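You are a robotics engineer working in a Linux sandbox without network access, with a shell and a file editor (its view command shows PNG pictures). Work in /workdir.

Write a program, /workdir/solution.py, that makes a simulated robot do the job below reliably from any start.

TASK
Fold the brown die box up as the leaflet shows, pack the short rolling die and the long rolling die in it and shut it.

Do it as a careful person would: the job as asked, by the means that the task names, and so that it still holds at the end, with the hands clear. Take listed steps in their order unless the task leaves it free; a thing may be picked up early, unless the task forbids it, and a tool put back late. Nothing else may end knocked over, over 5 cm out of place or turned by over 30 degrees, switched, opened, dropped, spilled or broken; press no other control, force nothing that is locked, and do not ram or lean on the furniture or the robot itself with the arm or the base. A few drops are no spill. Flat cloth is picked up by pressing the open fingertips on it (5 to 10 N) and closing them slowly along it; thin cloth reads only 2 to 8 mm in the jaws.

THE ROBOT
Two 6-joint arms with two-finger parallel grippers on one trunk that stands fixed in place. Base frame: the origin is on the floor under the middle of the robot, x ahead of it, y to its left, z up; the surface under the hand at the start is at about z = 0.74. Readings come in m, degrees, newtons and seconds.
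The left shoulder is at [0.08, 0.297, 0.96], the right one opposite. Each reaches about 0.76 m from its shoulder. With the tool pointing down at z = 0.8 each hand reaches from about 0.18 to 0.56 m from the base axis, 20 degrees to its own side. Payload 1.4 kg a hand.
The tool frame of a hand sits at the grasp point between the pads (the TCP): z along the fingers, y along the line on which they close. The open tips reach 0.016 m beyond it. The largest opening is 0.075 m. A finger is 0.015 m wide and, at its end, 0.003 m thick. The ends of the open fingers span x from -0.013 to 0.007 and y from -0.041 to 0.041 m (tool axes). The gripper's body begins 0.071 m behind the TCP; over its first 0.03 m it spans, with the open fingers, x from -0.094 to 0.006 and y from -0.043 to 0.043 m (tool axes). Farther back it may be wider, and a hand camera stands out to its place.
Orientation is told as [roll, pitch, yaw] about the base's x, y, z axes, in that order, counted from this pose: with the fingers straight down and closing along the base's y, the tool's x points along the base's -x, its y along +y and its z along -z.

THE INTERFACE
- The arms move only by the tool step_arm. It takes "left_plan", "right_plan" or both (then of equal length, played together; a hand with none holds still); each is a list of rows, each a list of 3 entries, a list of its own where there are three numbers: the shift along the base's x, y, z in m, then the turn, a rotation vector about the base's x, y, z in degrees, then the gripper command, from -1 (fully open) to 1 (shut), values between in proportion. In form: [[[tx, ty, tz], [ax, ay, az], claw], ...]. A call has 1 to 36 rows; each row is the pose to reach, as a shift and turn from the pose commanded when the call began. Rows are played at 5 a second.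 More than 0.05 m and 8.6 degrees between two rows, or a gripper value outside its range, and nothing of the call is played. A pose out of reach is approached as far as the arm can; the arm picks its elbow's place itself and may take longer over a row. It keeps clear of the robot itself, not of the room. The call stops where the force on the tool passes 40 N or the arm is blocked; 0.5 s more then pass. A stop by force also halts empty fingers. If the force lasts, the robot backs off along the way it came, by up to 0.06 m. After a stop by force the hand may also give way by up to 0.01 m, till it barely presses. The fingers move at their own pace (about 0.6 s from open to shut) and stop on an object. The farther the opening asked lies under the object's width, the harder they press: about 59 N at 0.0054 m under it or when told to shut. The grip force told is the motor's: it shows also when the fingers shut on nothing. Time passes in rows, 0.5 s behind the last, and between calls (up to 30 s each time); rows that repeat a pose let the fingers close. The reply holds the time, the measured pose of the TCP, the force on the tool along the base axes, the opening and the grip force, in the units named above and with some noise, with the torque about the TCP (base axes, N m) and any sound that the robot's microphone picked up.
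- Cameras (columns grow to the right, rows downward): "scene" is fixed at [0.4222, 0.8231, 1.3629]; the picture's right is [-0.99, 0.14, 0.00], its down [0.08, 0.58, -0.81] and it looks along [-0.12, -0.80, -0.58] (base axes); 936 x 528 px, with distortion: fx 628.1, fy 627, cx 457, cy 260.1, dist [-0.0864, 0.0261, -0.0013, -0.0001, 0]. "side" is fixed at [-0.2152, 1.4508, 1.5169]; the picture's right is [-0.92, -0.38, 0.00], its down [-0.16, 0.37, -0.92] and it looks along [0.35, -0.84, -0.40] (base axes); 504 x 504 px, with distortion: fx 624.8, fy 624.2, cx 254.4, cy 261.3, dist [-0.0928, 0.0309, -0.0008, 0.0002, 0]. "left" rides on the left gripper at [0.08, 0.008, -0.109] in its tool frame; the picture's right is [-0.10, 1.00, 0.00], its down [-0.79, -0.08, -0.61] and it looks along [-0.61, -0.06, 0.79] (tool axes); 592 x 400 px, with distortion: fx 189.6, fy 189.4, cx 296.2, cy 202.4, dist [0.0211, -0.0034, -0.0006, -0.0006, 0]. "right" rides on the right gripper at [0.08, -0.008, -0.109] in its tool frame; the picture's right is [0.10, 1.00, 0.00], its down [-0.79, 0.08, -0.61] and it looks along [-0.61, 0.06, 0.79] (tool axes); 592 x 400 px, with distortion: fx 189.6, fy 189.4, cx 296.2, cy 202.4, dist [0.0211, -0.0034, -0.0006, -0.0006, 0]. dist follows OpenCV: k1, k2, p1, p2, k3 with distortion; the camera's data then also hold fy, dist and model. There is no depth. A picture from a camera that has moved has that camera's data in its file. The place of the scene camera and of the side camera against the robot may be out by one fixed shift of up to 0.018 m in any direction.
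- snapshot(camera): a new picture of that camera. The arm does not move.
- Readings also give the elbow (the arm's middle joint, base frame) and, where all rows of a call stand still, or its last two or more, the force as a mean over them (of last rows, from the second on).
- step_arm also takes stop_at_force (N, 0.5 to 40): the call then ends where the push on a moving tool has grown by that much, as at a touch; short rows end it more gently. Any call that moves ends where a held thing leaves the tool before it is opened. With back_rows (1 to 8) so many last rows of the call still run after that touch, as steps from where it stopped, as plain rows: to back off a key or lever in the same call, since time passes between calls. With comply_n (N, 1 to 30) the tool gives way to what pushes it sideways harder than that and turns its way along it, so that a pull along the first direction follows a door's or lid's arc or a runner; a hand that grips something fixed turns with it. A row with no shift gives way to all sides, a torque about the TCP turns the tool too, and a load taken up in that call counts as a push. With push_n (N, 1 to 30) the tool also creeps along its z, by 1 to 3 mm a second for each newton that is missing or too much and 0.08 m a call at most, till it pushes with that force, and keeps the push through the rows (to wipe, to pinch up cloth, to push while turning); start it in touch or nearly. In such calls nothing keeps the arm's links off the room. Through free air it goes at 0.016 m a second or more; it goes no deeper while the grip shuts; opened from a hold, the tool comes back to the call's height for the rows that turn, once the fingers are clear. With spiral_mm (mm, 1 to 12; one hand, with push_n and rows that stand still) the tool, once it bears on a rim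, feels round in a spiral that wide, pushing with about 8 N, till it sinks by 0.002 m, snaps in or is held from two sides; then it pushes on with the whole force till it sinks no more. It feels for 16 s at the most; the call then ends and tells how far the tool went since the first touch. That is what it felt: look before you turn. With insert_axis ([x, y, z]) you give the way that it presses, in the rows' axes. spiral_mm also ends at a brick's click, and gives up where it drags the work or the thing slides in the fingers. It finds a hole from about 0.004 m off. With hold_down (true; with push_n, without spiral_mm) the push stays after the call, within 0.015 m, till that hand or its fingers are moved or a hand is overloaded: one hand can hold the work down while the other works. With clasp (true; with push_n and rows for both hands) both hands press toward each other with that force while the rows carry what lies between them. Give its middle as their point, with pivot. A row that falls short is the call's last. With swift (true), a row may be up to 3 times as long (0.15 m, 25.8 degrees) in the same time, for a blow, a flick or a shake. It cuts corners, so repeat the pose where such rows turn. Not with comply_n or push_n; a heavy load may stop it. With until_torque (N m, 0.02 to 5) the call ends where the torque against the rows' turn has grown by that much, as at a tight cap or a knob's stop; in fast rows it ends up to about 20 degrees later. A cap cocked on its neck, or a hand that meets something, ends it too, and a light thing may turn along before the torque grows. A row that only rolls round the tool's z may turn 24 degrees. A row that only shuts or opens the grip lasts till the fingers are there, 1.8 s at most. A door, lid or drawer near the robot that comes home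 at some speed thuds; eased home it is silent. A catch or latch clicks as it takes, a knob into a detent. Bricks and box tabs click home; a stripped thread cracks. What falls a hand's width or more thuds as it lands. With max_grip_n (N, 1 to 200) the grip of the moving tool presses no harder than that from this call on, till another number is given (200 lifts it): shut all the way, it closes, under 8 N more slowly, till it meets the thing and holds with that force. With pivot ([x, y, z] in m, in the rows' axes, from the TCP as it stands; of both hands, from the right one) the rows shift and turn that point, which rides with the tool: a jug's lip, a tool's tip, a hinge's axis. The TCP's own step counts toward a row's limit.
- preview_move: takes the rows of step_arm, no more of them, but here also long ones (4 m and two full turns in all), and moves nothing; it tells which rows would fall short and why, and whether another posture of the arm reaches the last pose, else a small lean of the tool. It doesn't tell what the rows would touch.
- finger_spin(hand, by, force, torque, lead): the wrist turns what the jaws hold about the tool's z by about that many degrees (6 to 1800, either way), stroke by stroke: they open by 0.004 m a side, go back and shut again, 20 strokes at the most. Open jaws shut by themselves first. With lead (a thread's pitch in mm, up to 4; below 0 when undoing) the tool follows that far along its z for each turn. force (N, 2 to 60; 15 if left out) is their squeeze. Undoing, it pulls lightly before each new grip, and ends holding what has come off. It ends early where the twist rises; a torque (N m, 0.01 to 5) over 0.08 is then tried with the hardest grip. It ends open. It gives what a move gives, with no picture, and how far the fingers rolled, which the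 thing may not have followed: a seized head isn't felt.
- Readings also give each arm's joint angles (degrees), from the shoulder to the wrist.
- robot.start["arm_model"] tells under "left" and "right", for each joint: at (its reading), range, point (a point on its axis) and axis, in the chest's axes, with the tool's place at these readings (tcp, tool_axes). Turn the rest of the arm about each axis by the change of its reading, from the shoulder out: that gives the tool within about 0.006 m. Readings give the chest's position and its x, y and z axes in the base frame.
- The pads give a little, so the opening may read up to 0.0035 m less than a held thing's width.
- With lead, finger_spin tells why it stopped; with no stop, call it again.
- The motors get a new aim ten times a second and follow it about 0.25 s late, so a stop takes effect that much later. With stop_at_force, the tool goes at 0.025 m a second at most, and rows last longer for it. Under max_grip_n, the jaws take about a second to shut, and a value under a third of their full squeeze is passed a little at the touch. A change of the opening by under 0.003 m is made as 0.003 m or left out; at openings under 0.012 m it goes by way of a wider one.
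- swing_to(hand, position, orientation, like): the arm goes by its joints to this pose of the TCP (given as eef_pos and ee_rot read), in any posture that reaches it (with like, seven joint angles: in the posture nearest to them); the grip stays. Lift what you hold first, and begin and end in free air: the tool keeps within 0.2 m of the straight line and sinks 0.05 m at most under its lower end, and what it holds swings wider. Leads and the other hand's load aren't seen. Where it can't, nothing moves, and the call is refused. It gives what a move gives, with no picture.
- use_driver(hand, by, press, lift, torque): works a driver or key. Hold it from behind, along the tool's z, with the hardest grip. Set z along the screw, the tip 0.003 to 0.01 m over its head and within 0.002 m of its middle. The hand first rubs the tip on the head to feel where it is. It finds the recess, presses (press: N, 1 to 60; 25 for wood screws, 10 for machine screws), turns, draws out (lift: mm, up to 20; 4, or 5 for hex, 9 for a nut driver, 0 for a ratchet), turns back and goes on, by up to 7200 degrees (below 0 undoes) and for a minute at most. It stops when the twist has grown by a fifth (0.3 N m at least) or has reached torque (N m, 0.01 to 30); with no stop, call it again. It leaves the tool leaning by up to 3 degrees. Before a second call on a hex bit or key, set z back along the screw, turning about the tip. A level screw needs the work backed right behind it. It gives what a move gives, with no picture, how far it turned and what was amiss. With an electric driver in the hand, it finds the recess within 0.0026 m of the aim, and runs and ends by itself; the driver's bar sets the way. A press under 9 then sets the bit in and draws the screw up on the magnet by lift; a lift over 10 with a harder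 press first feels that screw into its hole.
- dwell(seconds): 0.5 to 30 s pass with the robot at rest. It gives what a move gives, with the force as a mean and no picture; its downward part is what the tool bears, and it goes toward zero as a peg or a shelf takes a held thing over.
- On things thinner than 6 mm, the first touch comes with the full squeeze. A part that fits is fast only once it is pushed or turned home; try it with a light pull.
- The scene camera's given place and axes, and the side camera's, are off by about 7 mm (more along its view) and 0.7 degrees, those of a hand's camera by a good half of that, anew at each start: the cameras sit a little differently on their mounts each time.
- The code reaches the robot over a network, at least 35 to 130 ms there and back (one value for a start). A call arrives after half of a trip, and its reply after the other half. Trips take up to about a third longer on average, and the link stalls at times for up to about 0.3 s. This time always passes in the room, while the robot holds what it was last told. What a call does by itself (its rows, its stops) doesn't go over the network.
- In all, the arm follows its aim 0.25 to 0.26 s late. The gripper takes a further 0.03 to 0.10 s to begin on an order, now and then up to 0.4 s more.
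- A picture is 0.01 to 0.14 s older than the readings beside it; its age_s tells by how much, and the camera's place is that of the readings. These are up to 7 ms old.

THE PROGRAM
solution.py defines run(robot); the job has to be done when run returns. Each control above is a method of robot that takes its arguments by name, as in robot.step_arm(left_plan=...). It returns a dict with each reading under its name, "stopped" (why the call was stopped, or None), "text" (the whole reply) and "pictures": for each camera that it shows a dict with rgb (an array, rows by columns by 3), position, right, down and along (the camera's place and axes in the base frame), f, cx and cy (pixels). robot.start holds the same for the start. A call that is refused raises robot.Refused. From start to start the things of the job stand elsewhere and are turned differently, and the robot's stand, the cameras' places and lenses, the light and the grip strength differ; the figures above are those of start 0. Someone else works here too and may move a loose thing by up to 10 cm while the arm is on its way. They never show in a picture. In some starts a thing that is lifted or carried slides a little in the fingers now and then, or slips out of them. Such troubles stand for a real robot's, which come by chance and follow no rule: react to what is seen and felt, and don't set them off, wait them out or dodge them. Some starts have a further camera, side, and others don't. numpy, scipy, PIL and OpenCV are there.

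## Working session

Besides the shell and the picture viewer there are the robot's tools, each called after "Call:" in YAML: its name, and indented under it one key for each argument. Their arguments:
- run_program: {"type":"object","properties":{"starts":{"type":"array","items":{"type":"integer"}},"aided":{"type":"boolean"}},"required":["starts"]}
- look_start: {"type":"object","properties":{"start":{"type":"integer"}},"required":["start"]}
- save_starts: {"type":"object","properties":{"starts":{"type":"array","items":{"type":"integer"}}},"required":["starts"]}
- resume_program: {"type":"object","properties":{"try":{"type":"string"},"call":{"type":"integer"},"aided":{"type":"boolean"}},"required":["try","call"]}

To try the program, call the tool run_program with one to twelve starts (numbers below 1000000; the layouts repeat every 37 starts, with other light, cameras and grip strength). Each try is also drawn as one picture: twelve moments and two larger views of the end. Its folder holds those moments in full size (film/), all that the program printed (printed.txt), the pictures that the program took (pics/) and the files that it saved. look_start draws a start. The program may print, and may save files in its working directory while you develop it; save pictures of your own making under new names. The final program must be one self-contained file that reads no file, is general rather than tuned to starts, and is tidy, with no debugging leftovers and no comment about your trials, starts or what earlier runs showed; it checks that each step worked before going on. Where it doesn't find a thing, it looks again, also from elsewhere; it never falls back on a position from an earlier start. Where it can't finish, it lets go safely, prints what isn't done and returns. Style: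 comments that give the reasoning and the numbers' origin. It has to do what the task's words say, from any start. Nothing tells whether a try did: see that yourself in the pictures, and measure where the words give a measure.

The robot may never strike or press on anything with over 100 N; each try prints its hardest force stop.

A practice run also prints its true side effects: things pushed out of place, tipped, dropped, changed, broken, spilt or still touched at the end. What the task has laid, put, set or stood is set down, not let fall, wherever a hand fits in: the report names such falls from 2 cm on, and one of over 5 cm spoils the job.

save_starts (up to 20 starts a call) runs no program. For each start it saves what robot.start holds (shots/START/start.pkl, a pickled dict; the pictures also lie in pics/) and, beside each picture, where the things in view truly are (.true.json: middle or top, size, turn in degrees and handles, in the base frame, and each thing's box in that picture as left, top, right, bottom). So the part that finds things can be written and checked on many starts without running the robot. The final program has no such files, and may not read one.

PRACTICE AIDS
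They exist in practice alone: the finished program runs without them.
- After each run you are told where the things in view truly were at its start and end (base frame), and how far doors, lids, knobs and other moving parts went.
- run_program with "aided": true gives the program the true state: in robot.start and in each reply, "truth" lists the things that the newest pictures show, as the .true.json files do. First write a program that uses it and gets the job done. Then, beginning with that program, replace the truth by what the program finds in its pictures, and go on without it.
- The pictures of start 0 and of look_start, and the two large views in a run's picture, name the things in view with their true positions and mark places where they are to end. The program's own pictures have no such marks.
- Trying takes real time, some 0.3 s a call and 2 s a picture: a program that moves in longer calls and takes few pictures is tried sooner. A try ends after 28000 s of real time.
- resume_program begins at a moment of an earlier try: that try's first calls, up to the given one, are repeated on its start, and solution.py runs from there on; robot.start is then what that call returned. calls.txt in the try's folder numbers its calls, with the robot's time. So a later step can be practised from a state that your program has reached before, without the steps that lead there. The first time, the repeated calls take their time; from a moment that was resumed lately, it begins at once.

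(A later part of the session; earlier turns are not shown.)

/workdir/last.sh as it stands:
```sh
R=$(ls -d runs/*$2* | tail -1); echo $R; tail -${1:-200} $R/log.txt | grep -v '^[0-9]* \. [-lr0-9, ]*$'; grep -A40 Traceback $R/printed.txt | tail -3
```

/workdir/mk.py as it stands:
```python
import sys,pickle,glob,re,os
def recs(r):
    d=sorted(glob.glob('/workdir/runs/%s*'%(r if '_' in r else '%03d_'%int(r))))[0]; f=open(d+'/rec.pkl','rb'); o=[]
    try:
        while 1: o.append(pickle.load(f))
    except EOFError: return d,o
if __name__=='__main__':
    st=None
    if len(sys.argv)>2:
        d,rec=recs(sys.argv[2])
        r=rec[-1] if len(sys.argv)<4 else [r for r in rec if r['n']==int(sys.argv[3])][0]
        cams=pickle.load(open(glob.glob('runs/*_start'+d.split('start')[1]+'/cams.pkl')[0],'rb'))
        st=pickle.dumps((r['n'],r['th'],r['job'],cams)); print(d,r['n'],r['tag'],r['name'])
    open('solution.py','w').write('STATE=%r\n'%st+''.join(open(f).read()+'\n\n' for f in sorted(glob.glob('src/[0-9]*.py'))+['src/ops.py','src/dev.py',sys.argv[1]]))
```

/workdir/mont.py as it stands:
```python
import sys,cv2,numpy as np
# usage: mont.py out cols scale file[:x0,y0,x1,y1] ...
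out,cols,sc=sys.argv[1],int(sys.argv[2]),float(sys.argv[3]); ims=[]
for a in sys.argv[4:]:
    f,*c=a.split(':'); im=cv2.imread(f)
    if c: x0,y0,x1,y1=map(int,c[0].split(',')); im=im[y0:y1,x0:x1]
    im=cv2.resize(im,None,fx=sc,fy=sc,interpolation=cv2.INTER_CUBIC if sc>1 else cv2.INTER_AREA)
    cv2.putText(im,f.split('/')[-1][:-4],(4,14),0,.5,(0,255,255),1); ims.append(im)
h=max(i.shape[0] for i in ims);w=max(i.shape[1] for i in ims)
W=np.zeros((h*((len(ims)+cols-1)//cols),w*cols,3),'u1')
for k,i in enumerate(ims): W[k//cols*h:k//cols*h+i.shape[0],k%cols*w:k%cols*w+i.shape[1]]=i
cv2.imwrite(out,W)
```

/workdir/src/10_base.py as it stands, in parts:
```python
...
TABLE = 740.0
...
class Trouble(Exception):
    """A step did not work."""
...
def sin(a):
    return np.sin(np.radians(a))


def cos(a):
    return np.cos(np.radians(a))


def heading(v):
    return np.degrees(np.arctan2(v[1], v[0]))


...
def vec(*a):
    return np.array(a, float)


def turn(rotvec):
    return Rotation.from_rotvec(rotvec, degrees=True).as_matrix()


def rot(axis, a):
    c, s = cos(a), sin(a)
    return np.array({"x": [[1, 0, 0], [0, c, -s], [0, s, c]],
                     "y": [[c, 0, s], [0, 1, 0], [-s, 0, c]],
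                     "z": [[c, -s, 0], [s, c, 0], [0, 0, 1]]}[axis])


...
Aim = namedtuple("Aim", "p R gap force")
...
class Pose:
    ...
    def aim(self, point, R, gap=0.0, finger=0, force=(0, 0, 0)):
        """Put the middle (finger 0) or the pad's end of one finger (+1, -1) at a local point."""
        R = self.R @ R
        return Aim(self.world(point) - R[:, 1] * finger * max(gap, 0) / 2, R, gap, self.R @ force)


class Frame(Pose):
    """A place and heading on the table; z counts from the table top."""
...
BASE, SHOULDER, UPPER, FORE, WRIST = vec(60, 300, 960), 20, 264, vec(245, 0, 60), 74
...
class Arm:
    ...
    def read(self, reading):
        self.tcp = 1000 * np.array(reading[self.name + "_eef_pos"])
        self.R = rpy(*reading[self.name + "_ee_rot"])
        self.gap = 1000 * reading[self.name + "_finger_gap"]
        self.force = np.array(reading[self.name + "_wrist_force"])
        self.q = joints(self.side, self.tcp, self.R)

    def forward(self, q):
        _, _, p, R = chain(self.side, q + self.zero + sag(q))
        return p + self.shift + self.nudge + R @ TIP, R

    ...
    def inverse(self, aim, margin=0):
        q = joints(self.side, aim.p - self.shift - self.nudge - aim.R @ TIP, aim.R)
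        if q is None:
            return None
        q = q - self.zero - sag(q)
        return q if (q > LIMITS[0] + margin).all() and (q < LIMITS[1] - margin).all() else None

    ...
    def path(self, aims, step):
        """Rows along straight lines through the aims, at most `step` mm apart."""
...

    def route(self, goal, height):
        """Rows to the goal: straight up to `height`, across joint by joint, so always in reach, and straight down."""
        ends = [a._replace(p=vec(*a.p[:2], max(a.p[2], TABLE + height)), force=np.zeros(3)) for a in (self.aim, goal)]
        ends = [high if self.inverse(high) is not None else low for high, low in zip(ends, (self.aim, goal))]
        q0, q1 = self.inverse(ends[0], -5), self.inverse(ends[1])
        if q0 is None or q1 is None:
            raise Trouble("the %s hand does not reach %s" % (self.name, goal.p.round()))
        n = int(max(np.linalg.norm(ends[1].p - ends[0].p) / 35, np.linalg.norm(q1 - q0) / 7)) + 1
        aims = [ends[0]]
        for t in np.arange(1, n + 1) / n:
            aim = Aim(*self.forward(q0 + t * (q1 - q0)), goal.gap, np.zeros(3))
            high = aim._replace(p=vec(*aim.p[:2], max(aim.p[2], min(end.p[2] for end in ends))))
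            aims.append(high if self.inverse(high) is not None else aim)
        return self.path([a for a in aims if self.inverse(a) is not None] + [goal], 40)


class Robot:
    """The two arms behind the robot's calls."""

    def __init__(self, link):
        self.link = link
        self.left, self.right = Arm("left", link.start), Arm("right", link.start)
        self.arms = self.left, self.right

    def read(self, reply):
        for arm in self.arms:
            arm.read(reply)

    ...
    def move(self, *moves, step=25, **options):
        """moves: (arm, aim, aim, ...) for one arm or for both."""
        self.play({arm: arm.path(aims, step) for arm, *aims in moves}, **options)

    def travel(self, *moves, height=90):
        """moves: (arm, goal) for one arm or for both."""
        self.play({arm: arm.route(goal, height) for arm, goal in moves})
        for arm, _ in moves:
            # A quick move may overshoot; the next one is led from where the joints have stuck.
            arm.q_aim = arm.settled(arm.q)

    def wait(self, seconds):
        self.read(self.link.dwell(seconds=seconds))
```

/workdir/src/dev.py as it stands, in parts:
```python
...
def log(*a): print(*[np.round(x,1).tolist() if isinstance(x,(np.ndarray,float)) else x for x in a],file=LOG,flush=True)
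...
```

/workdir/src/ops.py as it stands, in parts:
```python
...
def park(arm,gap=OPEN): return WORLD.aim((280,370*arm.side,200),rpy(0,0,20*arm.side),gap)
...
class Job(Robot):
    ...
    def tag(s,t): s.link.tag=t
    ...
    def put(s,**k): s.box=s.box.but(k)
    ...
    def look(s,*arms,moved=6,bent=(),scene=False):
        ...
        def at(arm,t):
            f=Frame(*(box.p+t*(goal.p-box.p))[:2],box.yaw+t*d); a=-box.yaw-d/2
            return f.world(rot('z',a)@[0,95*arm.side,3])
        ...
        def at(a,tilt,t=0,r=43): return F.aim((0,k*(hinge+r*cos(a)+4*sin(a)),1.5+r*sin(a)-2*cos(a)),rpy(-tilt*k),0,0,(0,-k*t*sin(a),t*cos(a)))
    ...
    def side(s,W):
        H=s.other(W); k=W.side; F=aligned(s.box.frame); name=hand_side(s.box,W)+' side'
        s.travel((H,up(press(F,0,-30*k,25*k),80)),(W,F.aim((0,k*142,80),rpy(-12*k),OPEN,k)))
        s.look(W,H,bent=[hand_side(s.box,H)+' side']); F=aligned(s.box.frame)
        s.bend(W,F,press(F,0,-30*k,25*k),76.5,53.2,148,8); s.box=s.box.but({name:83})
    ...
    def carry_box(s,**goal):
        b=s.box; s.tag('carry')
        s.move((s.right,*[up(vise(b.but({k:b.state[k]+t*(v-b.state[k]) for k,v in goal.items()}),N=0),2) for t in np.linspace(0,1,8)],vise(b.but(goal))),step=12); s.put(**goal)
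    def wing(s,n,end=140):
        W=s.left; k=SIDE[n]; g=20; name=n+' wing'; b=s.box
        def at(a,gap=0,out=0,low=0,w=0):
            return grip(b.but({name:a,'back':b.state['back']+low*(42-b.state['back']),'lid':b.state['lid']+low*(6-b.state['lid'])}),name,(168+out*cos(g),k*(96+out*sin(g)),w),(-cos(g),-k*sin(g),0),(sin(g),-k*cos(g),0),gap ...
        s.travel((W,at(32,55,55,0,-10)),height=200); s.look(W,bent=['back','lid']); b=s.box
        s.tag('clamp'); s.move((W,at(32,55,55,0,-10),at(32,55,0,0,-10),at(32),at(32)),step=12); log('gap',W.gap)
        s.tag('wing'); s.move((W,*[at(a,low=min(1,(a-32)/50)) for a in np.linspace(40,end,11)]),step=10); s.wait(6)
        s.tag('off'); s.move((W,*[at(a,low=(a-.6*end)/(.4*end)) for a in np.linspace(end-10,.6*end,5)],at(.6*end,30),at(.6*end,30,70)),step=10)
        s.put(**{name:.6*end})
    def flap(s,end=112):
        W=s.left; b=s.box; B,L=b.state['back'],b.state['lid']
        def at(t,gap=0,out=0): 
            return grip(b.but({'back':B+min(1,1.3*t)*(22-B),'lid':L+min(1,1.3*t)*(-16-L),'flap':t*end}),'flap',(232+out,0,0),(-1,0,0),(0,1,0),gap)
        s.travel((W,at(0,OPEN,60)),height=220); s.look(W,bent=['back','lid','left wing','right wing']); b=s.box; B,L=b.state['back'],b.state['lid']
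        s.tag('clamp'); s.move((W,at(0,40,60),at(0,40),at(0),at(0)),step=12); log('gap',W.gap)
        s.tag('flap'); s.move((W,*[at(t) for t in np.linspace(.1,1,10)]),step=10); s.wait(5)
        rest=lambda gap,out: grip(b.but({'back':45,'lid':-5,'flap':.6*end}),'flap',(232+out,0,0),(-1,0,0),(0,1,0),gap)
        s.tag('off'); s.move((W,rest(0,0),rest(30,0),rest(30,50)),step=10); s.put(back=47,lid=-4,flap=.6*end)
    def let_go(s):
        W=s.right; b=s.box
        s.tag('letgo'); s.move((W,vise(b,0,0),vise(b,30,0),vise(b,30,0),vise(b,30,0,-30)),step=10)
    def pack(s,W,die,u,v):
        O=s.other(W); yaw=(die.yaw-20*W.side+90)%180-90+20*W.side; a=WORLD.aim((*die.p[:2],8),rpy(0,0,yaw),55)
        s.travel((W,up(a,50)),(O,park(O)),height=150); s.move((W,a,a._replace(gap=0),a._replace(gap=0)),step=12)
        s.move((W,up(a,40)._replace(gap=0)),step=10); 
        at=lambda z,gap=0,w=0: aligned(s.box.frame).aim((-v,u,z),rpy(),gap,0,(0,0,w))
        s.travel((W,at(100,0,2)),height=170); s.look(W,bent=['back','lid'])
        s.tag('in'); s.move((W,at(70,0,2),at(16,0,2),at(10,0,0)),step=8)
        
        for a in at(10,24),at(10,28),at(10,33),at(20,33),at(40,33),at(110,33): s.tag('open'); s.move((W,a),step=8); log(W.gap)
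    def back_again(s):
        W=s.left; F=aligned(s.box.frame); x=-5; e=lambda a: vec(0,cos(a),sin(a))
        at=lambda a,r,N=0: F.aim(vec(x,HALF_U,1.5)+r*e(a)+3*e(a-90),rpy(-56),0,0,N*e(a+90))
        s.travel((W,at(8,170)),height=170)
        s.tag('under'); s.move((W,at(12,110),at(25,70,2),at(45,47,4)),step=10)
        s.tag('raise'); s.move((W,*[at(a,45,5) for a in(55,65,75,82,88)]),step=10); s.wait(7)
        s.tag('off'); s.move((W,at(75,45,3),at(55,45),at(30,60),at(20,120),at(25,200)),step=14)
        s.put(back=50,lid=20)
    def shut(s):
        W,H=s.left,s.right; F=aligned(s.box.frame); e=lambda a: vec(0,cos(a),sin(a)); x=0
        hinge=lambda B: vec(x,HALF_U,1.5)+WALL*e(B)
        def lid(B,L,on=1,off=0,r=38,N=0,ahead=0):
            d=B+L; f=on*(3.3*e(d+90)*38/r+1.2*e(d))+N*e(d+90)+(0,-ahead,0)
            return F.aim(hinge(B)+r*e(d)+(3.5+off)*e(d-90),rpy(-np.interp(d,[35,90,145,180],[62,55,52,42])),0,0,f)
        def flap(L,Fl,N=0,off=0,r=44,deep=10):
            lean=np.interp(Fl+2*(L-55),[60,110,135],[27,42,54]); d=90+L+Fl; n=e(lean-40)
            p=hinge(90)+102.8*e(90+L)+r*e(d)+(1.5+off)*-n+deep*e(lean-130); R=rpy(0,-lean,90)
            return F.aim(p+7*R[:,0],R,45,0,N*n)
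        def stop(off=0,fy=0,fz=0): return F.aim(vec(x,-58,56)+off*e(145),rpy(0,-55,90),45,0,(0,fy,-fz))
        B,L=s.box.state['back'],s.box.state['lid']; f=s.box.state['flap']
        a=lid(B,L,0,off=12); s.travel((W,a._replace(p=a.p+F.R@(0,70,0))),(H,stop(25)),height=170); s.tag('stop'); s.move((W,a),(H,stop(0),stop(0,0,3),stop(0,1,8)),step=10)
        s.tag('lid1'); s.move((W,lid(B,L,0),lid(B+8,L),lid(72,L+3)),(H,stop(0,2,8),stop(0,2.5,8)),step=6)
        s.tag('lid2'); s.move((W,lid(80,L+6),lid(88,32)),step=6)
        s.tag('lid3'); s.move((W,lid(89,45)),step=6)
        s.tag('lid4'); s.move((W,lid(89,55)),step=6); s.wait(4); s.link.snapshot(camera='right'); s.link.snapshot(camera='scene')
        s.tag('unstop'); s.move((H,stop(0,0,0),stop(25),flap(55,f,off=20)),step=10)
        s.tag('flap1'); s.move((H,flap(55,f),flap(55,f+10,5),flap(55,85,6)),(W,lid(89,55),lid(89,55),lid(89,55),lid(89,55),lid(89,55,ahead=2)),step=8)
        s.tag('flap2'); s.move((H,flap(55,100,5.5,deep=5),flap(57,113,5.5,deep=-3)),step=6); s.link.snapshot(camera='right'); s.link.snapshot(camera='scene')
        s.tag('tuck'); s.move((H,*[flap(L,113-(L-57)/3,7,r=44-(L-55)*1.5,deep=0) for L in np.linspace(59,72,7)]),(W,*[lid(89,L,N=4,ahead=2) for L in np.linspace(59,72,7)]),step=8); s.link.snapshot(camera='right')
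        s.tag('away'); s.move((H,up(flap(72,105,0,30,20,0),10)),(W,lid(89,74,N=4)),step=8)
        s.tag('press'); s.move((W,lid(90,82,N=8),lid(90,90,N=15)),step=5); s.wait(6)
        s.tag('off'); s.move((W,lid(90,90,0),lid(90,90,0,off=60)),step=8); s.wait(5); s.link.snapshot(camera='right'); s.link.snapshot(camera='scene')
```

Call:
resume_program:
  try: "033_start22"
  call: 161
  aided: true

```text
start 22: the program ran to its end; ended at 643 s after 56 calls; force stops 0; side effects: none; picture: runs/036_start22/film.png
truly, at the start (base frame, m): brown die box middle [0.362, -0.063, 0.741], turned -86.0 degrees; short rolling die middle [0.464, 0.232, 0.748], turned -105.0 degrees; brown die box inside top [0.364, -0.063, 0.743], turned -86.0 degrees; long rolling die middle [0.285, -0.327, 0.748], turned -23.0 degrees; brown die box left side middle [0.355, 0.04, 0.741], turned to -0.0 degrees (shut 90.0, open 0.0); brown die box left front ear middle [0.272, 0.033, 0.741], turned to -0.0 degrees (shut 90.0, open 0.0); brown die box left back ear middle [0.437, 0.046, 0.741], turned to 0.0 degrees (shut 90.0, open 0.0); brown die box front wall middle [0.279, -0.07, 0.741], turned to -0.0 degrees (shut 90.0, open 0.0); brown die box right front ear middle [0.288, -0.172, 0.741], turned to -0.0 degrees (shut 90.0, open 0.0); brown die box right side middle [0.37, -0.166, 0.741], turned to -0.0 degrees (shut 90.0, open 0.0); brown die box wall top middle [0.25, -0.072, 0.741], turned to -0.0 degrees (shut 90.0, open 0.0); brown die box back wall middle [0.446, -0.057, 0.741], turned to -0.0 degrees (shut 90.0, open 0.0); brown die box left lid wing middle [0.519, 0.039, 0.741], turned to 0.0 degrees (shut 90.0, open 0.0); brown die box inner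 wall middle [0.22, -0.074, 0.741], turned to -0.0 degrees (shut 90.0, open 0.0); brown die box right back ear middle [0.453, -0.16, 0.741], turned to 0.0 degrees (shut 90.0, open 0.0); brown die box lid middle [0.523, -0.051, 0.741], turned to -0.0 degrees (shut 90.0, open 0.0)
truly, at the end (base frame, m): brown die box middle [0.324, -0.189, 0.741], turned 27.0 degrees; short rolling die middle [0.36, -0.02, 0.748], turned -179.0 degrees; brown die box inside top [0.323, -0.187, 0.743], turned 27.0 degrees; long rolling die middle [0.405, 0.025, 0.754], turned 4.0 degrees; brown die box right back ear middle [0.341, -0.118, 0.768], turned to 86.4 degrees (shut 90.0, open 0.0); brown die box right side middle [0.392, -0.154, 0.768], turned to 90.3 degrees (shut 90.0, open 0.0); brown die box right lid wing middle [0.336, -0.048, 0.827], turned to 80.6 degrees (shut 90.0, open 0.0); brown die box back wall middle [0.289, -0.119, 0.758], turned to 36.9 degrees (shut 90.0, open 0.0); brown die box lid middle [0.264, -0.071, 0.813], turned to 12.9 degrees (shut 90.0, open 0.0); brown die box wall top middle [0.349, -0.236, 0.795], turned to 84.6 degrees (shut 90.0, open 0.0); brown die box inner wall middle [0.347, -0.233, 0.769], turned to 94.6 degrees (shut 90.0, open 0.0); brown die box front wall middle [0.35, -0.239, 0.768], turned to 89.5 degrees (shut 90.0, open 0.0); brown die box left back ear middle [0.256, -0.161, 0.769], turned to 84.7 degrees (shut 90.0, open 0.0); brown die box lid flap middle [0.243, -0.03, 0.87], turned to 5.8 degrees (shut 90.0, open 0.0); brown die box left front ear middle [0.306, -0.258, 0.769], turned to 89.6 degrees (shut 90.0, open 0.0); brown die box left side middle [0.256, -0.224, 0.768], turned to 89.0 degrees (shut 90.0, open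 0.0)
truly, parts that move: brown die box left side turns from 90 (shut) to 0 (open) degrees: -0 at the start, -0 to 89 on the way, 89 at the end; brown die box left front ear turns from 90 (shut) to 0 (open) degrees: -0 at the start, -0 to 89.9 on the way, 89.6 at the end; brown die box left back ear turns from 90 (shut) to 0 (open) degrees: 0 at the start, 0 to 90.1 on the way, 84.7 at the end; brown die box front wall turns from 90 (shut) to 0 (open) degrees: -0 at the start, -0 to 90.5 on the way, 89.5 at the end; brown die box right front ear turns from 90 (shut) to 0 (open) degrees: -0 at the start, -0 to 89.9 on the way, 89.6 at the end; brown die box right side turns from 90 (shut) to 0 (open) degrees: -0 at the start, -0 to 90.3 on the way, 90.3 at the end; brown die box wall top turns from 90 (shut) to 0 (open) degrees: -0 at the start, -0 to 84.6 on the way, 84.6 at the end; brown die box back wall turns from 90 (shut) to 0 (open) degrees: -0 at the start, -0 to 90.5 on the way, 36.9 at the end
```

```bash
cd /workdir; sh last.sh; R=$(ls -d runs/* | tail -1)/pics; python3 mont.py v/a.png 3 0.8 $(ls $R/*scene.png | tail -3 | sed 's/$/:150,50,750,450/') $(ls $R/*right.png | tail -3)
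```

```text
runs/036_start22
162 . l0,1,0 Ls=89 Rs=89 Lf=90 Rf=90 Lb=83 Rb=86 F=90 T=83 I=97 B=17 Lid=18 Lw=81 Rw=81 Fl=57 @=386,-2,0 d105 t0 short=347,418,0 y-179 long=344,-415,0 y0
163 carry r-4,2,-1 g8 T=84 B=15 Lid=17 @=385,-1,1 d91 t1
165 under l2,-5,12 Lb=87 Rb=87 I=96 B=58 Lid=18 @=385,-2,1 d91 t1
166 raise l2,-3,8 Lb=90 Rb=90 B=90
167 . Lid=17 @=385,-2,1 d91 t0
168 off l0,1,0 Lb=86 Rb=86 B=47 @=386,-2,1 d91 t0
169 letgo r0,1,-1 I=95 B=46 @=386,-1,0 d91 t0
171 . l-2,-2,-1 g28 short=347,415,0 y-179
172 . l-3,-2,-2 g28 short=348,415,40 y-178
173 . l-1,-1,-3 g28 B=45 Lid=18 Fl=58 @=346,-196,0 d91 t0 short=359,-25,86 y-180
   look 0 0.00 err x+44 y-164 F+3 B+5 Lid+2 Lw+7 Lb+4 Rs+2 Rb+4 r[-0.7, 2.9, 1.7]
175 in l-1,1,-1 g28 B=42 Fl=57 @=332,-228,0 d85 t0 short=360,-22,1 y-179
176 open l-1,1,-1 g28 
27.8
177 open l-3,3,-5 short=360,-20,0 y-180
28.1
178 open l-3,3,-5 
33.3
179 open l-2,3,-3 
33.3
180 open l-1,2,-1 
33.3
181 open l0,3,-1 
33.3
183 . r-5,1,-2 g28 
184 . r-1,1,-3 g28 long=349,-417,39 y0
185 . r-2,4,-5 g28 Lb=85 B=40 Lid=15 Fl=55 @=340,-202,37 d94 t40 long=397,25,88 y1
   look 3 0.75 err x+50 y-172 yaw-4 F+2 B+10 Lid+5 Fl+2 Lw+7 Lb+5 Rs+2 Rb+4 r[-0.0, 0.9, -0.5]
187 in r2,-1,13 g28 Lid=11 Fl=-12 @=325,-232,39 d90 t41 short=360,-20,0 y-179 long=401,6,19 y0
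188 open r1,-1,15 g28 Fl=-11
27.8
189 open r1,-1,15 Fl=-9 @=327,-234,39 d92 t41 long=405,6,12 y-1
28.5
190 open r1,-1,15 
32.6
191 open r2,-3,3 
32.6
192 open r1,-4,-2 long=405,6,12 y0
32.6
193 open r3,-3,-1 
32.6
   look 0 0.00 err x+63 y-140 yaw-2 F+2 B+10 Lid+9 Fl+66 Lw+7 Lb+5 Rs+2 Rb+4
195 . l-2,-1,-1 r-1,-1,-2 B=36 Lid=12 Fl=6 @=332,-212,8 d110 t8 long=405,25,6 y4
196 stop l-3,-1,0 r-10,-9,-18 Rs=90 Rb=96 T=85 Lid=13 @=325,-193,0 d117 t0
197 lid1 l0,-11,10 r-13,-9,-21 Rb=98 @=324,-193,1 d116 t0
198 lid2 l-2,-8,3 @=324,-193,0 d116 t0
199 lid3 l-5,-6,-1 
200 lid4 l-3,-5,-3 
204 unstop r2,-1,0 Rb=86 B=37 @=324,-189,0 d117 t0
205 flap1 l-3,-9,-3 r1,26,11 
206 flap2 r2,21,15 
209 tuck l-10,-3,-16 r0,25,22 
211 away l-9,3,-20 r-4,1,1 
212 press l-12,12,-23 
214 off l0,1,-4 
```

View /workdir/v/a.png

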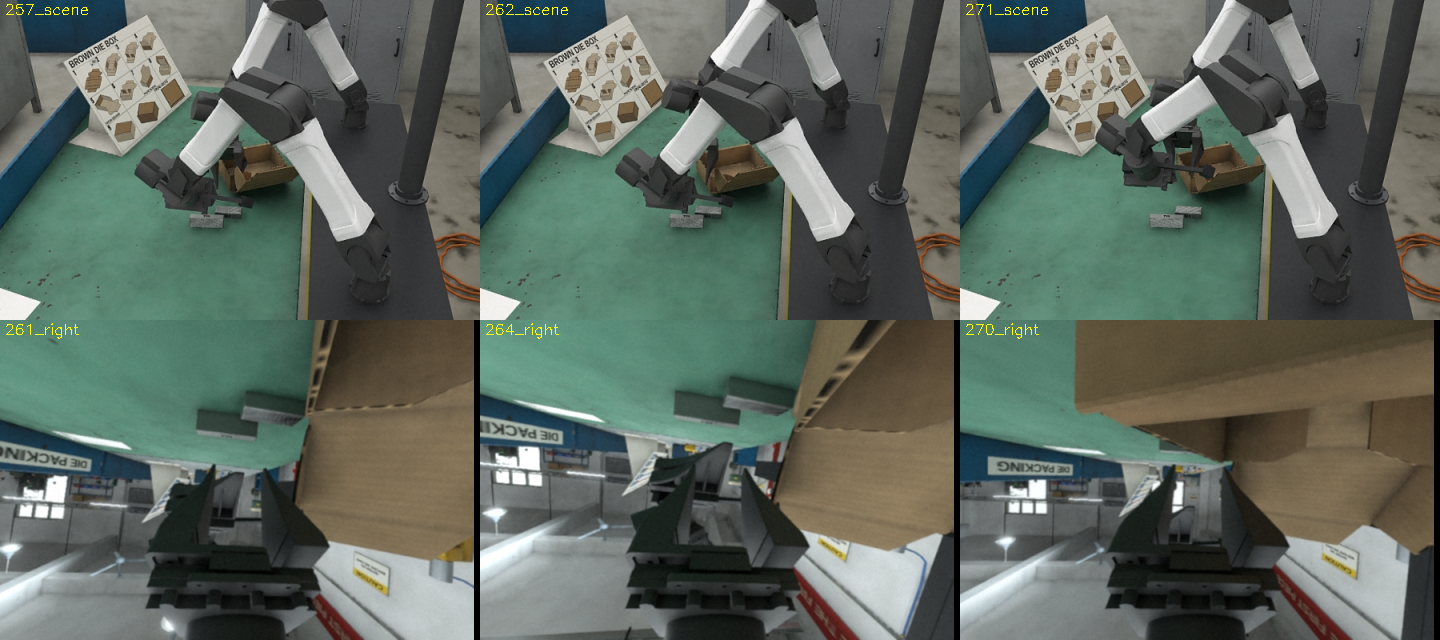

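```bash
cd /workdir; python3 - <<'EOF'
s=open('src/10_base.py').read()
a=s.index("    def route(self"); b=s.index("class Robot:")
s=s[:a]+'''    def raised(self, aim, height):
        """The aim lifted to at least this height; where the wrist does not bend that far, the tool tips outward."""
        p = vec(*aim.p[:2], max(aim.p[2], TABLE + height))
        across = rot("z", heading(p - BASE * [1, self.side, 1]))[:, 1]
        for tip in range(0, 60, 4):
            high = Aim(p, turn(-tip * across) @ aim.R, aim.gap, np.zeros(3))
            if self.inverse(high, 4) is not None:
                return high
        raise Trouble("the %s hand does not reach %s" % (self.name, p.round()))

    def route(self, goal, height):
        """Rows to the goal: straight up to `height`, across joint by joint, so always in reach, and straight down."""
        rise, fall = ([self.raised(a, h) for h in np.linspace(a.p[2] - TABLE, height, 5)] for a in (self.aim, goal))
        q0, q1 = self.inverse(rise[-1]), self.inverse(fall[-1])
        n = int(max(np.linalg.norm(fall[-1].p - rise[-1].p) / 35, np.linalg.norm(q1 - q0) / 7)) + 1
        across = [self.raised(Aim(*self.forward(q0 + t * (q1 - q0)), goal.gap, None), height)
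                  for t in np.arange(1, n + 1) / n]
        ends = [aims[1:] if aims[0].p[2] < TABLE + height else [] for aims in (rise, fall)]
        return self.path(ends[0] + across + ends[1][-2::-1] + [goal], 40)


'''+s[b:]
open('src/10_base.py','w').write(s)
s=open('src/ops.py').read()
s=s.replace("s.travel((W,at(100,0,2)),height=170)","s.travel((W,at(100,0,2)),height=210 if W is s.left else 100)").replace("(O,park(O)),height=150)","(O,park(O)),height=210)")
s=s.replace("(H,stop(25)),height=170)","(H,stop(25)),height=120)").replace("    def shut(s):\n        W,H=s.left,s.right;","    def shut(s):\n        W,H=s.left,s.right;")
open('src/ops.py','w').write(s)
EOF
python3 mk.py src/e10.py 033_start22 161; python3 dry.py
cat > src/e10.py <<'EOF'
def go(L,j):
    j.put(x=386,y=-1,back=46,lid=17)
    for W,n,u,v in (j.left,'short',-22,28),(j.right,'long',24,-12):
        d=L.th[n+' rolling die']; j.pack(W,Frame(d['centre'][0]*1000,d['centre'][1]*1000,d['yaw']),u,v)
    j.look(j.right,bent=['back','lid','flap'])
    j.shut()
EOF
python3 mk.py src/e10.py 036_start22 169; python3 dry.py
```

```text
/workdir/runs/033_start22 161 off step_arm
162 . clear 65 margin 4 BODY T4
173 . clear 93 margin 4 BODY T44
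181 . clear 75 margin 4 BODY T60
203 flap2 clear 21 margin 43 finger/finger@3 T104
206 tuck clear 21 margin 33 finger/finger@0 T107
last: ['212', '.'] .
/workdir/runs/036_start22 169 letgo step_arm
173 . clear 93 margin 5 BODY T14
181 . clear 75 margin 4 BODY T29
203 flap2 clear 21 margin 43 finger/finger@3 T74
206 tuck clear 21 margin 33 finger/finger@0 T77
last: ['212', '.'] .
```

Call:
resume_program:
  try: "036_start22"
  call: 169
  aided: true

```text
start 22: the program ran to its end; ended at 648 s after 48 calls; force stops 0; side effects: die box lid is still touched; picture: runs/037_start22/film.png
truly, at the start (base frame, m): brown die box middle [0.362, -0.063, 0.741], turned -86.0 degrees; short rolling die middle [0.464, 0.232, 0.748], turned -105.0 degrees; brown die box inside top [0.364, -0.063, 0.743], turned -86.0 degrees; long rolling die middle [0.285, -0.327, 0.748], turned -23.0 degrees; brown die box left side middle [0.355, 0.04, 0.741], turned to -0.0 degrees (shut 90.0, open 0.0); brown die box left front ear middle [0.272, 0.033, 0.741], turned to -0.0 degrees (shut 90.0, open 0.0); brown die box left back ear middle [0.437, 0.046, 0.741], turned to 0.0 degrees (shut 90.0, open 0.0); brown die box front wall middle [0.279, -0.07, 0.741], turned to -0.0 degrees (shut 90.0, open 0.0); brown die box right front ear middle [0.288, -0.172, 0.741], turned to -0.0 degrees (shut 90.0, open 0.0); brown die box right side middle [0.37, -0.166, 0.741], turned to -0.0 degrees (shut 90.0, open 0.0); brown die box wall top middle [0.25, -0.072, 0.741], turned to -0.0 degrees (shut 90.0, open 0.0); brown die box back wall middle [0.446, -0.057, 0.741], turned to -0.0 degrees (shut 90.0, open 0.0); brown die box left lid wing middle [0.519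, 0.039, 0.741], turned to 0.0 degrees (shut 90.0, open 0.0); brown die box inner wall middle [0.22, -0.074, 0.741], turned to -0.0 degrees (shut 90.0, open 0.0); brown die box right back ear middle [0.453, -0.16, 0.741], turned to 0.0 degrees (shut 90.0, open 0.0); brown die box lid middle [0.523, -0.051, 0.741], turned to -0.0 degrees (shut 90.0, open 0.0)
truly, at the end (base frame, m): brown die box middle [0.389, -0.02, 0.741], turned 2.0 degrees; short rolling die middle [0.361, -0.039, 0.751], turned 170.0 degrees; brown die box inside top [0.389, -0.018, 0.743], turned 2.0 degrees; long rolling die middle [0.4, -0.001, 0.751], turned 0.0 degrees; brown die box wall top middle [0.391, -0.074, 0.795], turned to 84.8 degrees (shut 90.0, open 0.0); brown die box lid middle [0.388, 0.02, 0.842], turned to 27.0 degrees (shut 90.0, open 0.0); brown die box front wall middle [0.391, -0.077, 0.768], turned to 89.5 degrees (shut 90.0, open 0.0); brown die box inner wall middle [0.391, -0.07, 0.769], turned to 94.4 degrees (shut 90.0, open 0.0); brown die box lid flap middle [0.389, -0.022, 0.893], turned to 57.1 degrees (shut 90.0, open 0.0); brown die box right lid wing middle [0.464, 0.004, 0.837], turned to 77.7 degrees (shut 90.0, open 0.0); brown die box left lid wing middle [0.312, -0.001, 0.837], turned to 77.8 degrees (shut 90.0, open 0.0); brown die box back wall middle [0.387, 0.038, 0.768], turned to 86.2 degrees (shut 90.0, open 0.0); brown die box right back ear middle [0.435, 0.035, 0.768], turned to 89.3 degrees (shut 90.0, open 0.0); brown die box right side middle [0.466, -0.017, 0.768], turned to 88.9 degrees (shut 90.0, open 0.0); brown die box left back ear middle [0.339, 0.032, 0.768], turned to 89.3 degrees (shut 90.0, open 0.0); brown die box left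 side middle [0.312, -0.023, 0.768], turned to 88.9 degrees (shut 90.0, open 0.0)
truly, parts that move: brown die box left side turns from 90 (shut) to 0 (open) degrees: -0 at the start, -0 to 89 on the way, 88.9 at the end; brown die box left front ear turns from 90 (shut) to 0 (open) degrees: -0 at the start, -0 to 90 on the way, 90 at the end; brown die box left back ear turns from 90 (shut) to 0 (open) degrees: 0 at the start, 0 to 94.1 on the way, 89.3 at the end; brown die box front wall turns from 90 (shut) to 0 (open) degrees: -0 at the start, -0 to 90.5 on the way, 89.5 at the end; brown die box right front ear turns from 90 (shut) to 0 (open) degrees: -0 at the start, -0 to 90 on the way, 90 at the end; brown die box right side turns from 90 (shut) to 0 (open) degrees: -0 at the start, -0 to 89.3 on the way, 88.9 at the end; brown die box wall top turns from 90 (shut) to 0 (open) degrees: -0 at the start, -0 to 84.8 on the way, 84.8 at the end; brown die box back wall turns from 90 (shut) to 0 (open) degrees: -0 at the start, -0 to 90.7 on the way, 86.2 at the end
```

```bash
cd /workdir; sh last.sh; R=$(ls -d runs/* | tail -1)/pics; python3 mont.py v/a.png 3 0.8 $(ls $R/*scene.png | tail -3 | sed 's/$/:150,50,750,450/') $(ls $R/*right.png | tail -3)
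```

```text
runs/037_start22
170 . l-5,2,-1 r-2,-1,-2 Ls=89 Rs=89 Lf=90 Rf=90 Lb=86 Rb=86 F=90 T=84 I=95 B=46 Lid=17 Lw=81 Rw=81 Fl=57 @=386,-1,0 d91 t0 short=347,418,0 y-179 long=344,-415,0 y0
171 . l-4,-1,-2 g28 short=347,415,0 y-178
172 . l-3,-2,-2 g28 short=349,415,40 y-178
173 . l-2,-2,0 g28 short=356,-26,90 y-180
   look 96 0.94 err x+4 B-2 Fl+2 Lw+7 Lb+4 Rs+2 Rb+4 l[-0.2, -0.0, -1.4] r[-0.7, 2.9, 1.7]
175 in l-1,1,0 g28 @=386,-3,0 d91 t0 short=361,-22,3 y-179
176 open l-1,1,0 g28 
27.8
177 open l-1,1,0 B=45 @=386,-10,0 d91 t0 short=362,-22,3 y-179
28.1
178 open l-2,1,-2 
32.9
179 open l-1,1,1 
32.9
180 open l0,2,-1 
32.9
181 open l0,2,-1 
32.9
183 . r-4,1,-1 g28 long=344,-416,0 y0
184 . r-1,0,-4 g28 long=349,-417,38 y0
185 . r-2,2,-7 g28 long=397,22,86 y1
   look 129 0.96 err x+5 y+4 Fl+3 Lb+4 Rs+2 Rb+4 l[-0.2, -0.0, -1.4] r[-0.0, 0.3, -0.8]
187 in r-1,-4,-1 g28 short=361,-23,3 y-179 long=398,12,4 y1
188 open r-1,-4,-1 g28 
27.8
189 open r0,-4,-1 @=388,-7,0 d93 t0 short=360,-26,3 y171 long=399,12,3 y1
28.1
190 open r0,-4,-2 
33.3
191 open r-1,-6,-5 
33.3
192 open r0,-4,-3 
33.3
193 open r4,-3,2 
33.3
   look 169 0.98 err x+5 y+4 Fl+3 Lb+4 Rs+2 Rb+4 l[-0.2, -0.0, -1.4] r[-0.1, -0.2, -0.5]
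196 stop l-3,-1,-1 r-1,-1,0 
197 lid1 l-1,-9,10 r-1,-2,0 Lb=88 Rb=88 T=85 B=74 Lid=22
198 lid2 l-1,-8,4 Lb=90 Rb=90 B=90 Lid=28
199 lid3 l-1,-7,4 Lid=39
200 lid4 l-1,-3,8 Lid=40
201 . Lw=80 Rw=80
204 unstop r2,1,2 I=94
205 flap1 l-1,-3,8 r0,2,-3 Lid=39 Fl=80 short=360,-27,3 y171
206 flap2 r0,-11,-5 Lid=40
209 tuck l0,1,17 r0,-9,-2 Lb=93 Rb=93 B=91 Rw=79 Fl=58
211 away l0,-5,19 r-3,0,0 Lb=94 Rb=95 Lw=79 Fl=57 @=387,-14,0 d92 t0 short=359,-32,3 y170 long=399,5,3 y0
212 press l-1,-4,29 Rw=78
213 . Lw=78
214 off l-1,2,-1 Lb=89 Rb=89 B=86 Lid=27 @=389,-20,0 d92 t0 short=361,-39,3 y170 long=400,-1,3 y0
```

View /workdir/v/a.png

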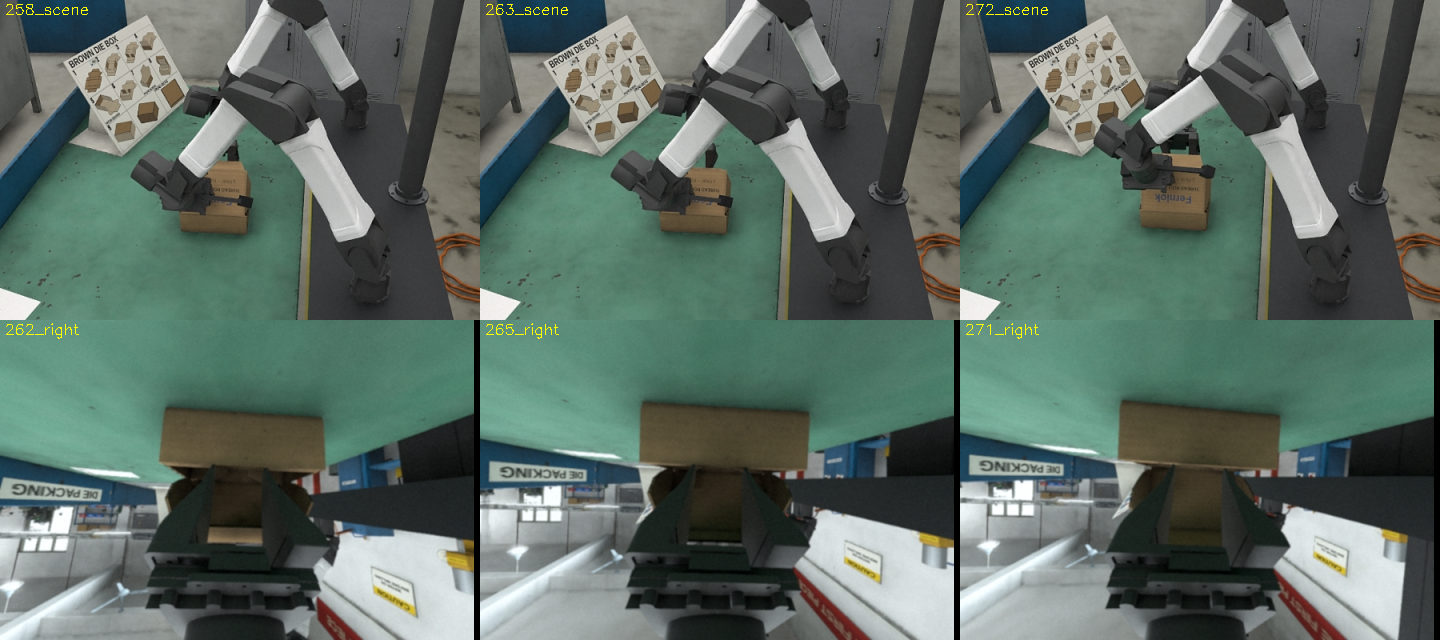

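```bash
cd /workdir
python3 - <<'EOF'
s=open('src/ops.py').read()
s=s.replace("def wing(s,n,end=140)","def wing(s,n,end=153)").replace("name,(168+out*cos(g),k*(96+out*sin(g)),w)","name,(174+out*cos(g),k*(97+out*sin(g)),w)").replace("for a in np.linspace(40,end,11)]),step=10); s.wait(6)","for a in np.linspace(40,end,11)]),step=10); s.wait(9)")
s=s.replace("""
        for a in at(10,24),at(10,28),at(10,33),at(20,33),at(40,33),at(110,33): s.tag('open'); s.move((W,a),step=8); log(W.gap)""","""
        if W is s.left: s.move((W,at(10,0)),max_grip_n=6)
        s.tag('open'); s.move((W,at(10,33),at(10,33),at(30,33),at(110,33)),step=8)
        if W is s.left: s.move((W,at(110,33)),max_grip_n=200)""")
s=s.replace("B+min(1,1.3*t)*(22-B),'lid':L+min(1,1.3*t)*(-16-L),'flap':t*end","B+min(1,1.3*t)*(2-B),'lid':L+min(1,1.3*t)*(12-L),'flap':t*end").replace("def flap(s,end=112)","def flap(s,end=110)").replace("'back':45,'lid':-5,'flap':.6*end","'back':16,'lid':16,'flap':.58*end").replace("s.put(back=47,lid=-4,flap=.6*end)","s.put(back=16,lid=16,flap=.58*end)")
s=s.replace("s.put(**{name:.6*end})","s.put(**{name:88})")
open('src/ops.py','w').write(s)
EOF
cat > src/e10.py <<'EOF'
def go(L,j):
    j.put(back=44,lid=16); j.carry_box(x=450,y=30,yaw=110); j.wing('left'); j.carry_box(x=410,y=20,yaw=125); j.wing('right'); j.carry_box(x=390,y=0,yaw=100); j.flap()
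    j.back_again(); j.carry_box(x=390,y=0,yaw=90); j.let_go()
    for W,n,u,v in (j.left,'short',22,25),(j.right,'long',-19,-12):
        d=L.th[n+' rolling die']; j.pack(W,Frame(d['centre'][0]*1000,d['centre'][1]*1000,d['yaw']),u,v)
    j.look(j.right,bent=['back','lid','flap'])
    j.shut()
EOF
python3 mk.py src/e10.py 032_start22 137; python3 dry.py
```

```text
/workdir/runs/032_start22 137 off step_arm
167 . clear 93 margin 4 BODY T128
172 . clear 75 margin 4 BODY T142
189 flap2 clear 24 margin 43 finger/finger@3 T182
192 tuck clear 23 margin 33 finger/finger@0 T184
last: ['198', '.'] .
```

Call:
resume_program:
  try: "032_start22"
  call: 137
  aided: true

```text
start 22: the program ran to its end; ended at 646 s after 69 calls; force stops 0; side effects: die box lid is still touched; picture: runs/038_start22/film.png
truly, at the start (base frame, m): brown die box middle [0.362, -0.063, 0.741], turned -86.0 degrees; short rolling die middle [0.464, 0.232, 0.748], turned -105.0 degrees; brown die box inside top [0.364, -0.063, 0.743], turned -86.0 degrees; long rolling die middle [0.285, -0.327, 0.748], turned -23.0 degrees; brown die box left side middle [0.355, 0.04, 0.741], turned to -0.0 degrees (shut 90.0, open 0.0); brown die box left front ear middle [0.272, 0.033, 0.741], turned to -0.0 degrees (shut 90.0, open 0.0); brown die box left back ear middle [0.437, 0.046, 0.741], turned to 0.0 degrees (shut 90.0, open 0.0); brown die box front wall middle [0.279, -0.07, 0.741], turned to -0.0 degrees (shut 90.0, open 0.0); brown die box right front ear middle [0.288, -0.172, 0.741], turned to -0.0 degrees (shut 90.0, open 0.0); brown die box right side middle [0.37, -0.166, 0.741], turned to -0.0 degrees (shut 90.0, open 0.0); brown die box wall top middle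 [0.25, -0.072, 0.741], turned to -0.0 degrees (shut 90.0, open 0.0); brown die box back wall middle [0.446, -0.057, 0.741], turned to -0.0 degrees (shut 90.0, open 0.0); brown die box left lid wing middle [0.519, 0.039, 0.741], turned to 0.0 degrees (shut 90.0, open 0.0); brown die box inner wall middle [0.22, -0.074, 0.741], turned to -0.0 degrees (shut 90.0, open 0.0); brown die box right back ear middle [0.453, -0.16, 0.741], turned to 0.0 degrees (shut 90.0, open 0.0); brown die box lid middle [0.523, -0.051, 0.741], turned to -0.0 degrees (shut 90.0, open 0.0)
truly, at the end (base frame, m): brown die box middle [0.386, -0.006, 0.741], turned 0.0 degrees; short rolling die middle [0.359, 0.021, 0.751], turned -179.0 degrees; long rolling die middle [0.394, -0.02, 0.751], turned 1.0 degrees; brown die box lid middle [0.386, 0.032, 0.832], turned to 55.7 degrees (shut 90.0, open 0.0); brown die box lid flap middle [0.386, -0.017, 0.887], turned to 6.8 degrees (shut 90.0, open 0.0); brown die box wall top middle [0.386, -0.06, 0.795], turned to 85.0 degrees (shut 90.0, open 0.0); brown die box front wall middle [0.386, -0.063, 0.768], turned to 89.5 degrees (shut 90.0, open 0.0); brown die box inner wall middle [0.386, -0.056, 0.769], turned to 94.2 degrees (shut 90.0, open 0.0); brown die box right lid wing middle [0.458, 0.016, 0.822], turned to 88.3 degrees (shut 90.0, open 0.0); brown die box left lid wing middle [0.313, 0.016, 0.822], turned to 88.5 degrees (shut 90.0, open 0.0); brown die box back wall middle [0.386, 0.058, 0.767], turned to 74.0 degrees (shut 90.0, open 0.0); brown die box right back ear middle [0.433, 0.048, 0.768], turned to 88.5 degrees (shut 90.0, open 0.0); brown die box left back ear middle [0.338, 0.048, 0.768], turned to 88.5 degrees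 (shut 90.0, open 0.0); brown die box left side middle [0.309, -0.006, 0.768], turned to 89.2 degrees (shut 90.0, open 0.0); brown die box right side middle [0.463, -0.006, 0.768], turned to 89.3 degrees (shut 90.0, open 0.0)
truly, parts that move: brown die box left side turns from 90 (shut) to 0 (open) degrees: -0 at the start, -0 to 89.2 on the way, 89.2 at the end; brown die box left front ear turns from 90 (shut) to 0 (open) degrees: -0 at the start, -0 to 90 on the way, 89.6 at the end; brown die box left back ear turns from 90 (shut) to 0 (open) degrees: 0 at the start, 0 to 90.1 on the way, 88.5 at the end; brown die box front wall turns from 90 (shut) to 0 (open) degrees: -0 at the start, -0 to 90.5 on the way, 89.5 at the end; brown die box right front ear turns from 90 (shut) to 0 (open) degrees: -0 at the start, -0 to 89.9 on the way, 89.9 at the end; brown die box right side turns from 90 (shut) to 0 (open) degrees: -0 at the start, -0 to 89.4 on the way, 89.3 at the end; brown die box wall top turns from 90 (shut) to 0 (open) degrees: -0 at the start, -0 to 85 on the way, 85 at the end; brown die box back wall turns from 90 (shut) to 0 (open) degrees: -0 at the start, -0 to 90.5 on the way, 74 at the end
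```

```bash
cd /workdir; sh last.sh; R=$(ls -d runs/* | tail -1)/pics; python3 mont.py v/a.png 3 0.8 $(ls $R/*scene.png | tail -3 | sed 's/$/:150,50,750,450/') $(ls $R/*right.png | tail -3)
```

```text
runs/038_start22
138 carry r-1,-2,-1 g8 Ls=89 Rs=89 Lf=90 Rf=90 Lb=86 Rb=86 F=90 T=82 I=98 B=42 Lid=18 Fl=1 @=446,25,1 d111 t0 short=347,418,0 y-179 long=344,-415,0 y0
140 . l-3,0,-4 @=447,25,1 d111 t0
   look 145 0.98 err T+3 I-3 Fl-2 Lb+4 Rb+4 l[0.1, 0.3, 1.8] r[-0.7, 2.9, 1.7]
142 clamp l-2,2,-2 g2 Lid=19 Lw=32 @=447,26,1 d110 t0
gap 2.2
143 wing l1,-1,-3 g2 Lb=85 B=38 Lid=10 Lw=150 Fl=-12 @=446,25,1 d112 t0
145 off l-2,-1,1 Lb=86 B=42 Lw=89 Fl=-1 @=446,25,0 d112 t0
146 carry r-2,2,-2 g8 Lid=16 @=407,17,0 d126 t0
   look 149 0.83 err x+3 y+2 F+2 T+3 I-3 B-7 Lid+10 Ls+2 Lb+4 Rb+4 l[0.0, 0.0, 1.9] r[-0.7, 2.9, 1.7]
149 clamp l-2,0,-1 g2 Lb=85 Lid=23 Rw=32 @=405,18,0 d127 t0
gap 2.2
150 wing l-4,1,-3 g2 B=36 Lid=10 Rw=150 Fl=-4 @=407,22,1 d123 t1
152 off l-1,1,1 Lid=18 Rw=89 Fl=-1 @=407,21,1 d124 t0
153 carry r-4,1,-2 g8 T=83 I=97 @=387,-3,1 d100 t0
154 . l-1,1,-3 B=37 @=386,-3,1 d100 t0
   look 205 0.96 err x+3 y+3 F+2 T+2 I-2 B-2 Lid+2 Ls+2 Lw+5 Lb+5 Rs+2 Rb+4 l[0.0, 0.0, 2.4] r[-0.7, 2.9, 1.7]
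156 clamp l-3,-1,-4 g2 Lid=16 Fl=2 @=386,-2,0 d100 t0
gap 2.2
157 flap l-3,1,2 g2 Lb=83 B=0 Lid=17 Fl=107
158 . Fl=108
159 off l-1,1,-1 Fl=62
161 under l2,-2,21 Lb=87 Rb=87 T=85 I=96 B=54 Lid=-2 Fl=69 @=391,-14,0 d99 t0
162 raise l3,-7,10 Lb=89 Rb=89 B=85 Lid=9 @=391,-13,0 d99 t0
163 . B=87
164 off l-1,0,1 Lb=86 Rb=86 B=44 Lid=8 Fl=62 @=391,-12,0 d99 t0
165 carry r-3,2,-1 g8 T=84 I=97 B=42 Lid=7 @=387,-2,2 d91 t1
166 letgo r0,1,0 I=95 @=387,-1,0 d91 t0
168 . l-4,-2,-4 g28 short=347,414,0 y-179
169 . l-2,-2,-3 g28 short=349,415,41 y-179
170 . l-3,-3,-1 g28 short=362,17,92 y-180
   look 126 0.96 err x+3 Ls+2 Lw+5 Lb+4 Rs+2 Rb+4 l[0.0, 0.1, -0.4] r[-0.7, 2.9, 1.7]
172 in l-4,2,-2 g28 short=360,21,3 y-178
173 . l-4,2,-2 g28 
174 open l1,2,-2 Lb=85 B=41 @=386,0,0 d91 t0 short=360,23,3 y-179
177 . r-3,2,-2 g28 
178 . r-2,2,-3 g28 long=346,-416,40 y0
179 . r-1,0,-3 g28 long=399,-23,91 y2
   look 128 0.95 err x+4 Lw+5 Lb+5 Rs+3 Rw+2 Rb+5 l[0.0, 0.1, -0.4] r[0.0, -0.1, -1.1]
181 in r-3,1,-3 g28 long=395,-20,3 y1
182 open r-1,3,-2 Lid=6 @=387,-5,0 d90 t0 short=360,21,3 y-179
   look 167 0.97 err x+4 y+2 Fl+2 Lw+5 Lb+5 Rs+3 Rw+2 Rb+5 l[0.0, 0.1, -0.4] r[-0.1, 0.2, -1.3]
185 stop l-2,-1,-1 r0,-2,-3 long=395,-19,3 y1
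186 lid1 l-4,-8,10 r-17,-8,-26 Lb=88 Rb=89 B=76 Lid=12
187 lid2 l0,-5,4 Lb=90 Rb=90 B=90 Lid=27 long=395,-20,3 y1
188 lid3 l0,-5,4 Lid=39
189 lid4 l0,-5,5 Lid=47
190 . Lid=48
193 unstop r0,1,0 
194 flap1 l0,-5,5 r0,3,-2 Lid=47 Fl=88
195 flap2 r-1,-3,-3 T=85 I=94 Lid=44 Fl=103 @=387,-7,0 d90 t0 short=360,19,3 y-179 long=395,-22,3 y1
198 tuck l-1,-3,16 r-2,3,-1 Lid=43 Fl=106 @=386,-11,0 d90 t0 short=360,16,3 y-179 long=395,-25,3 y2
200 away l1,-7,6 r-4,-1,-3 Lid=61 Fl=62
201 press l1,-5,3 Lb=89 Rb=89 B=88 Lid=91 Rw=88 Fl=-11 @=386,-7,0 d90 t0 short=358,21,3 y-179 long=394,-20,3 y2
202 . Lw=88 Fl=-12
203 off l-1,-1,-2 Lb=88 Rb=88 B=74 Lid=56 Fl=7 @=386,-6,0 d90 t0 short=359,21,3 y-179 long=394,-20,3 y1
```

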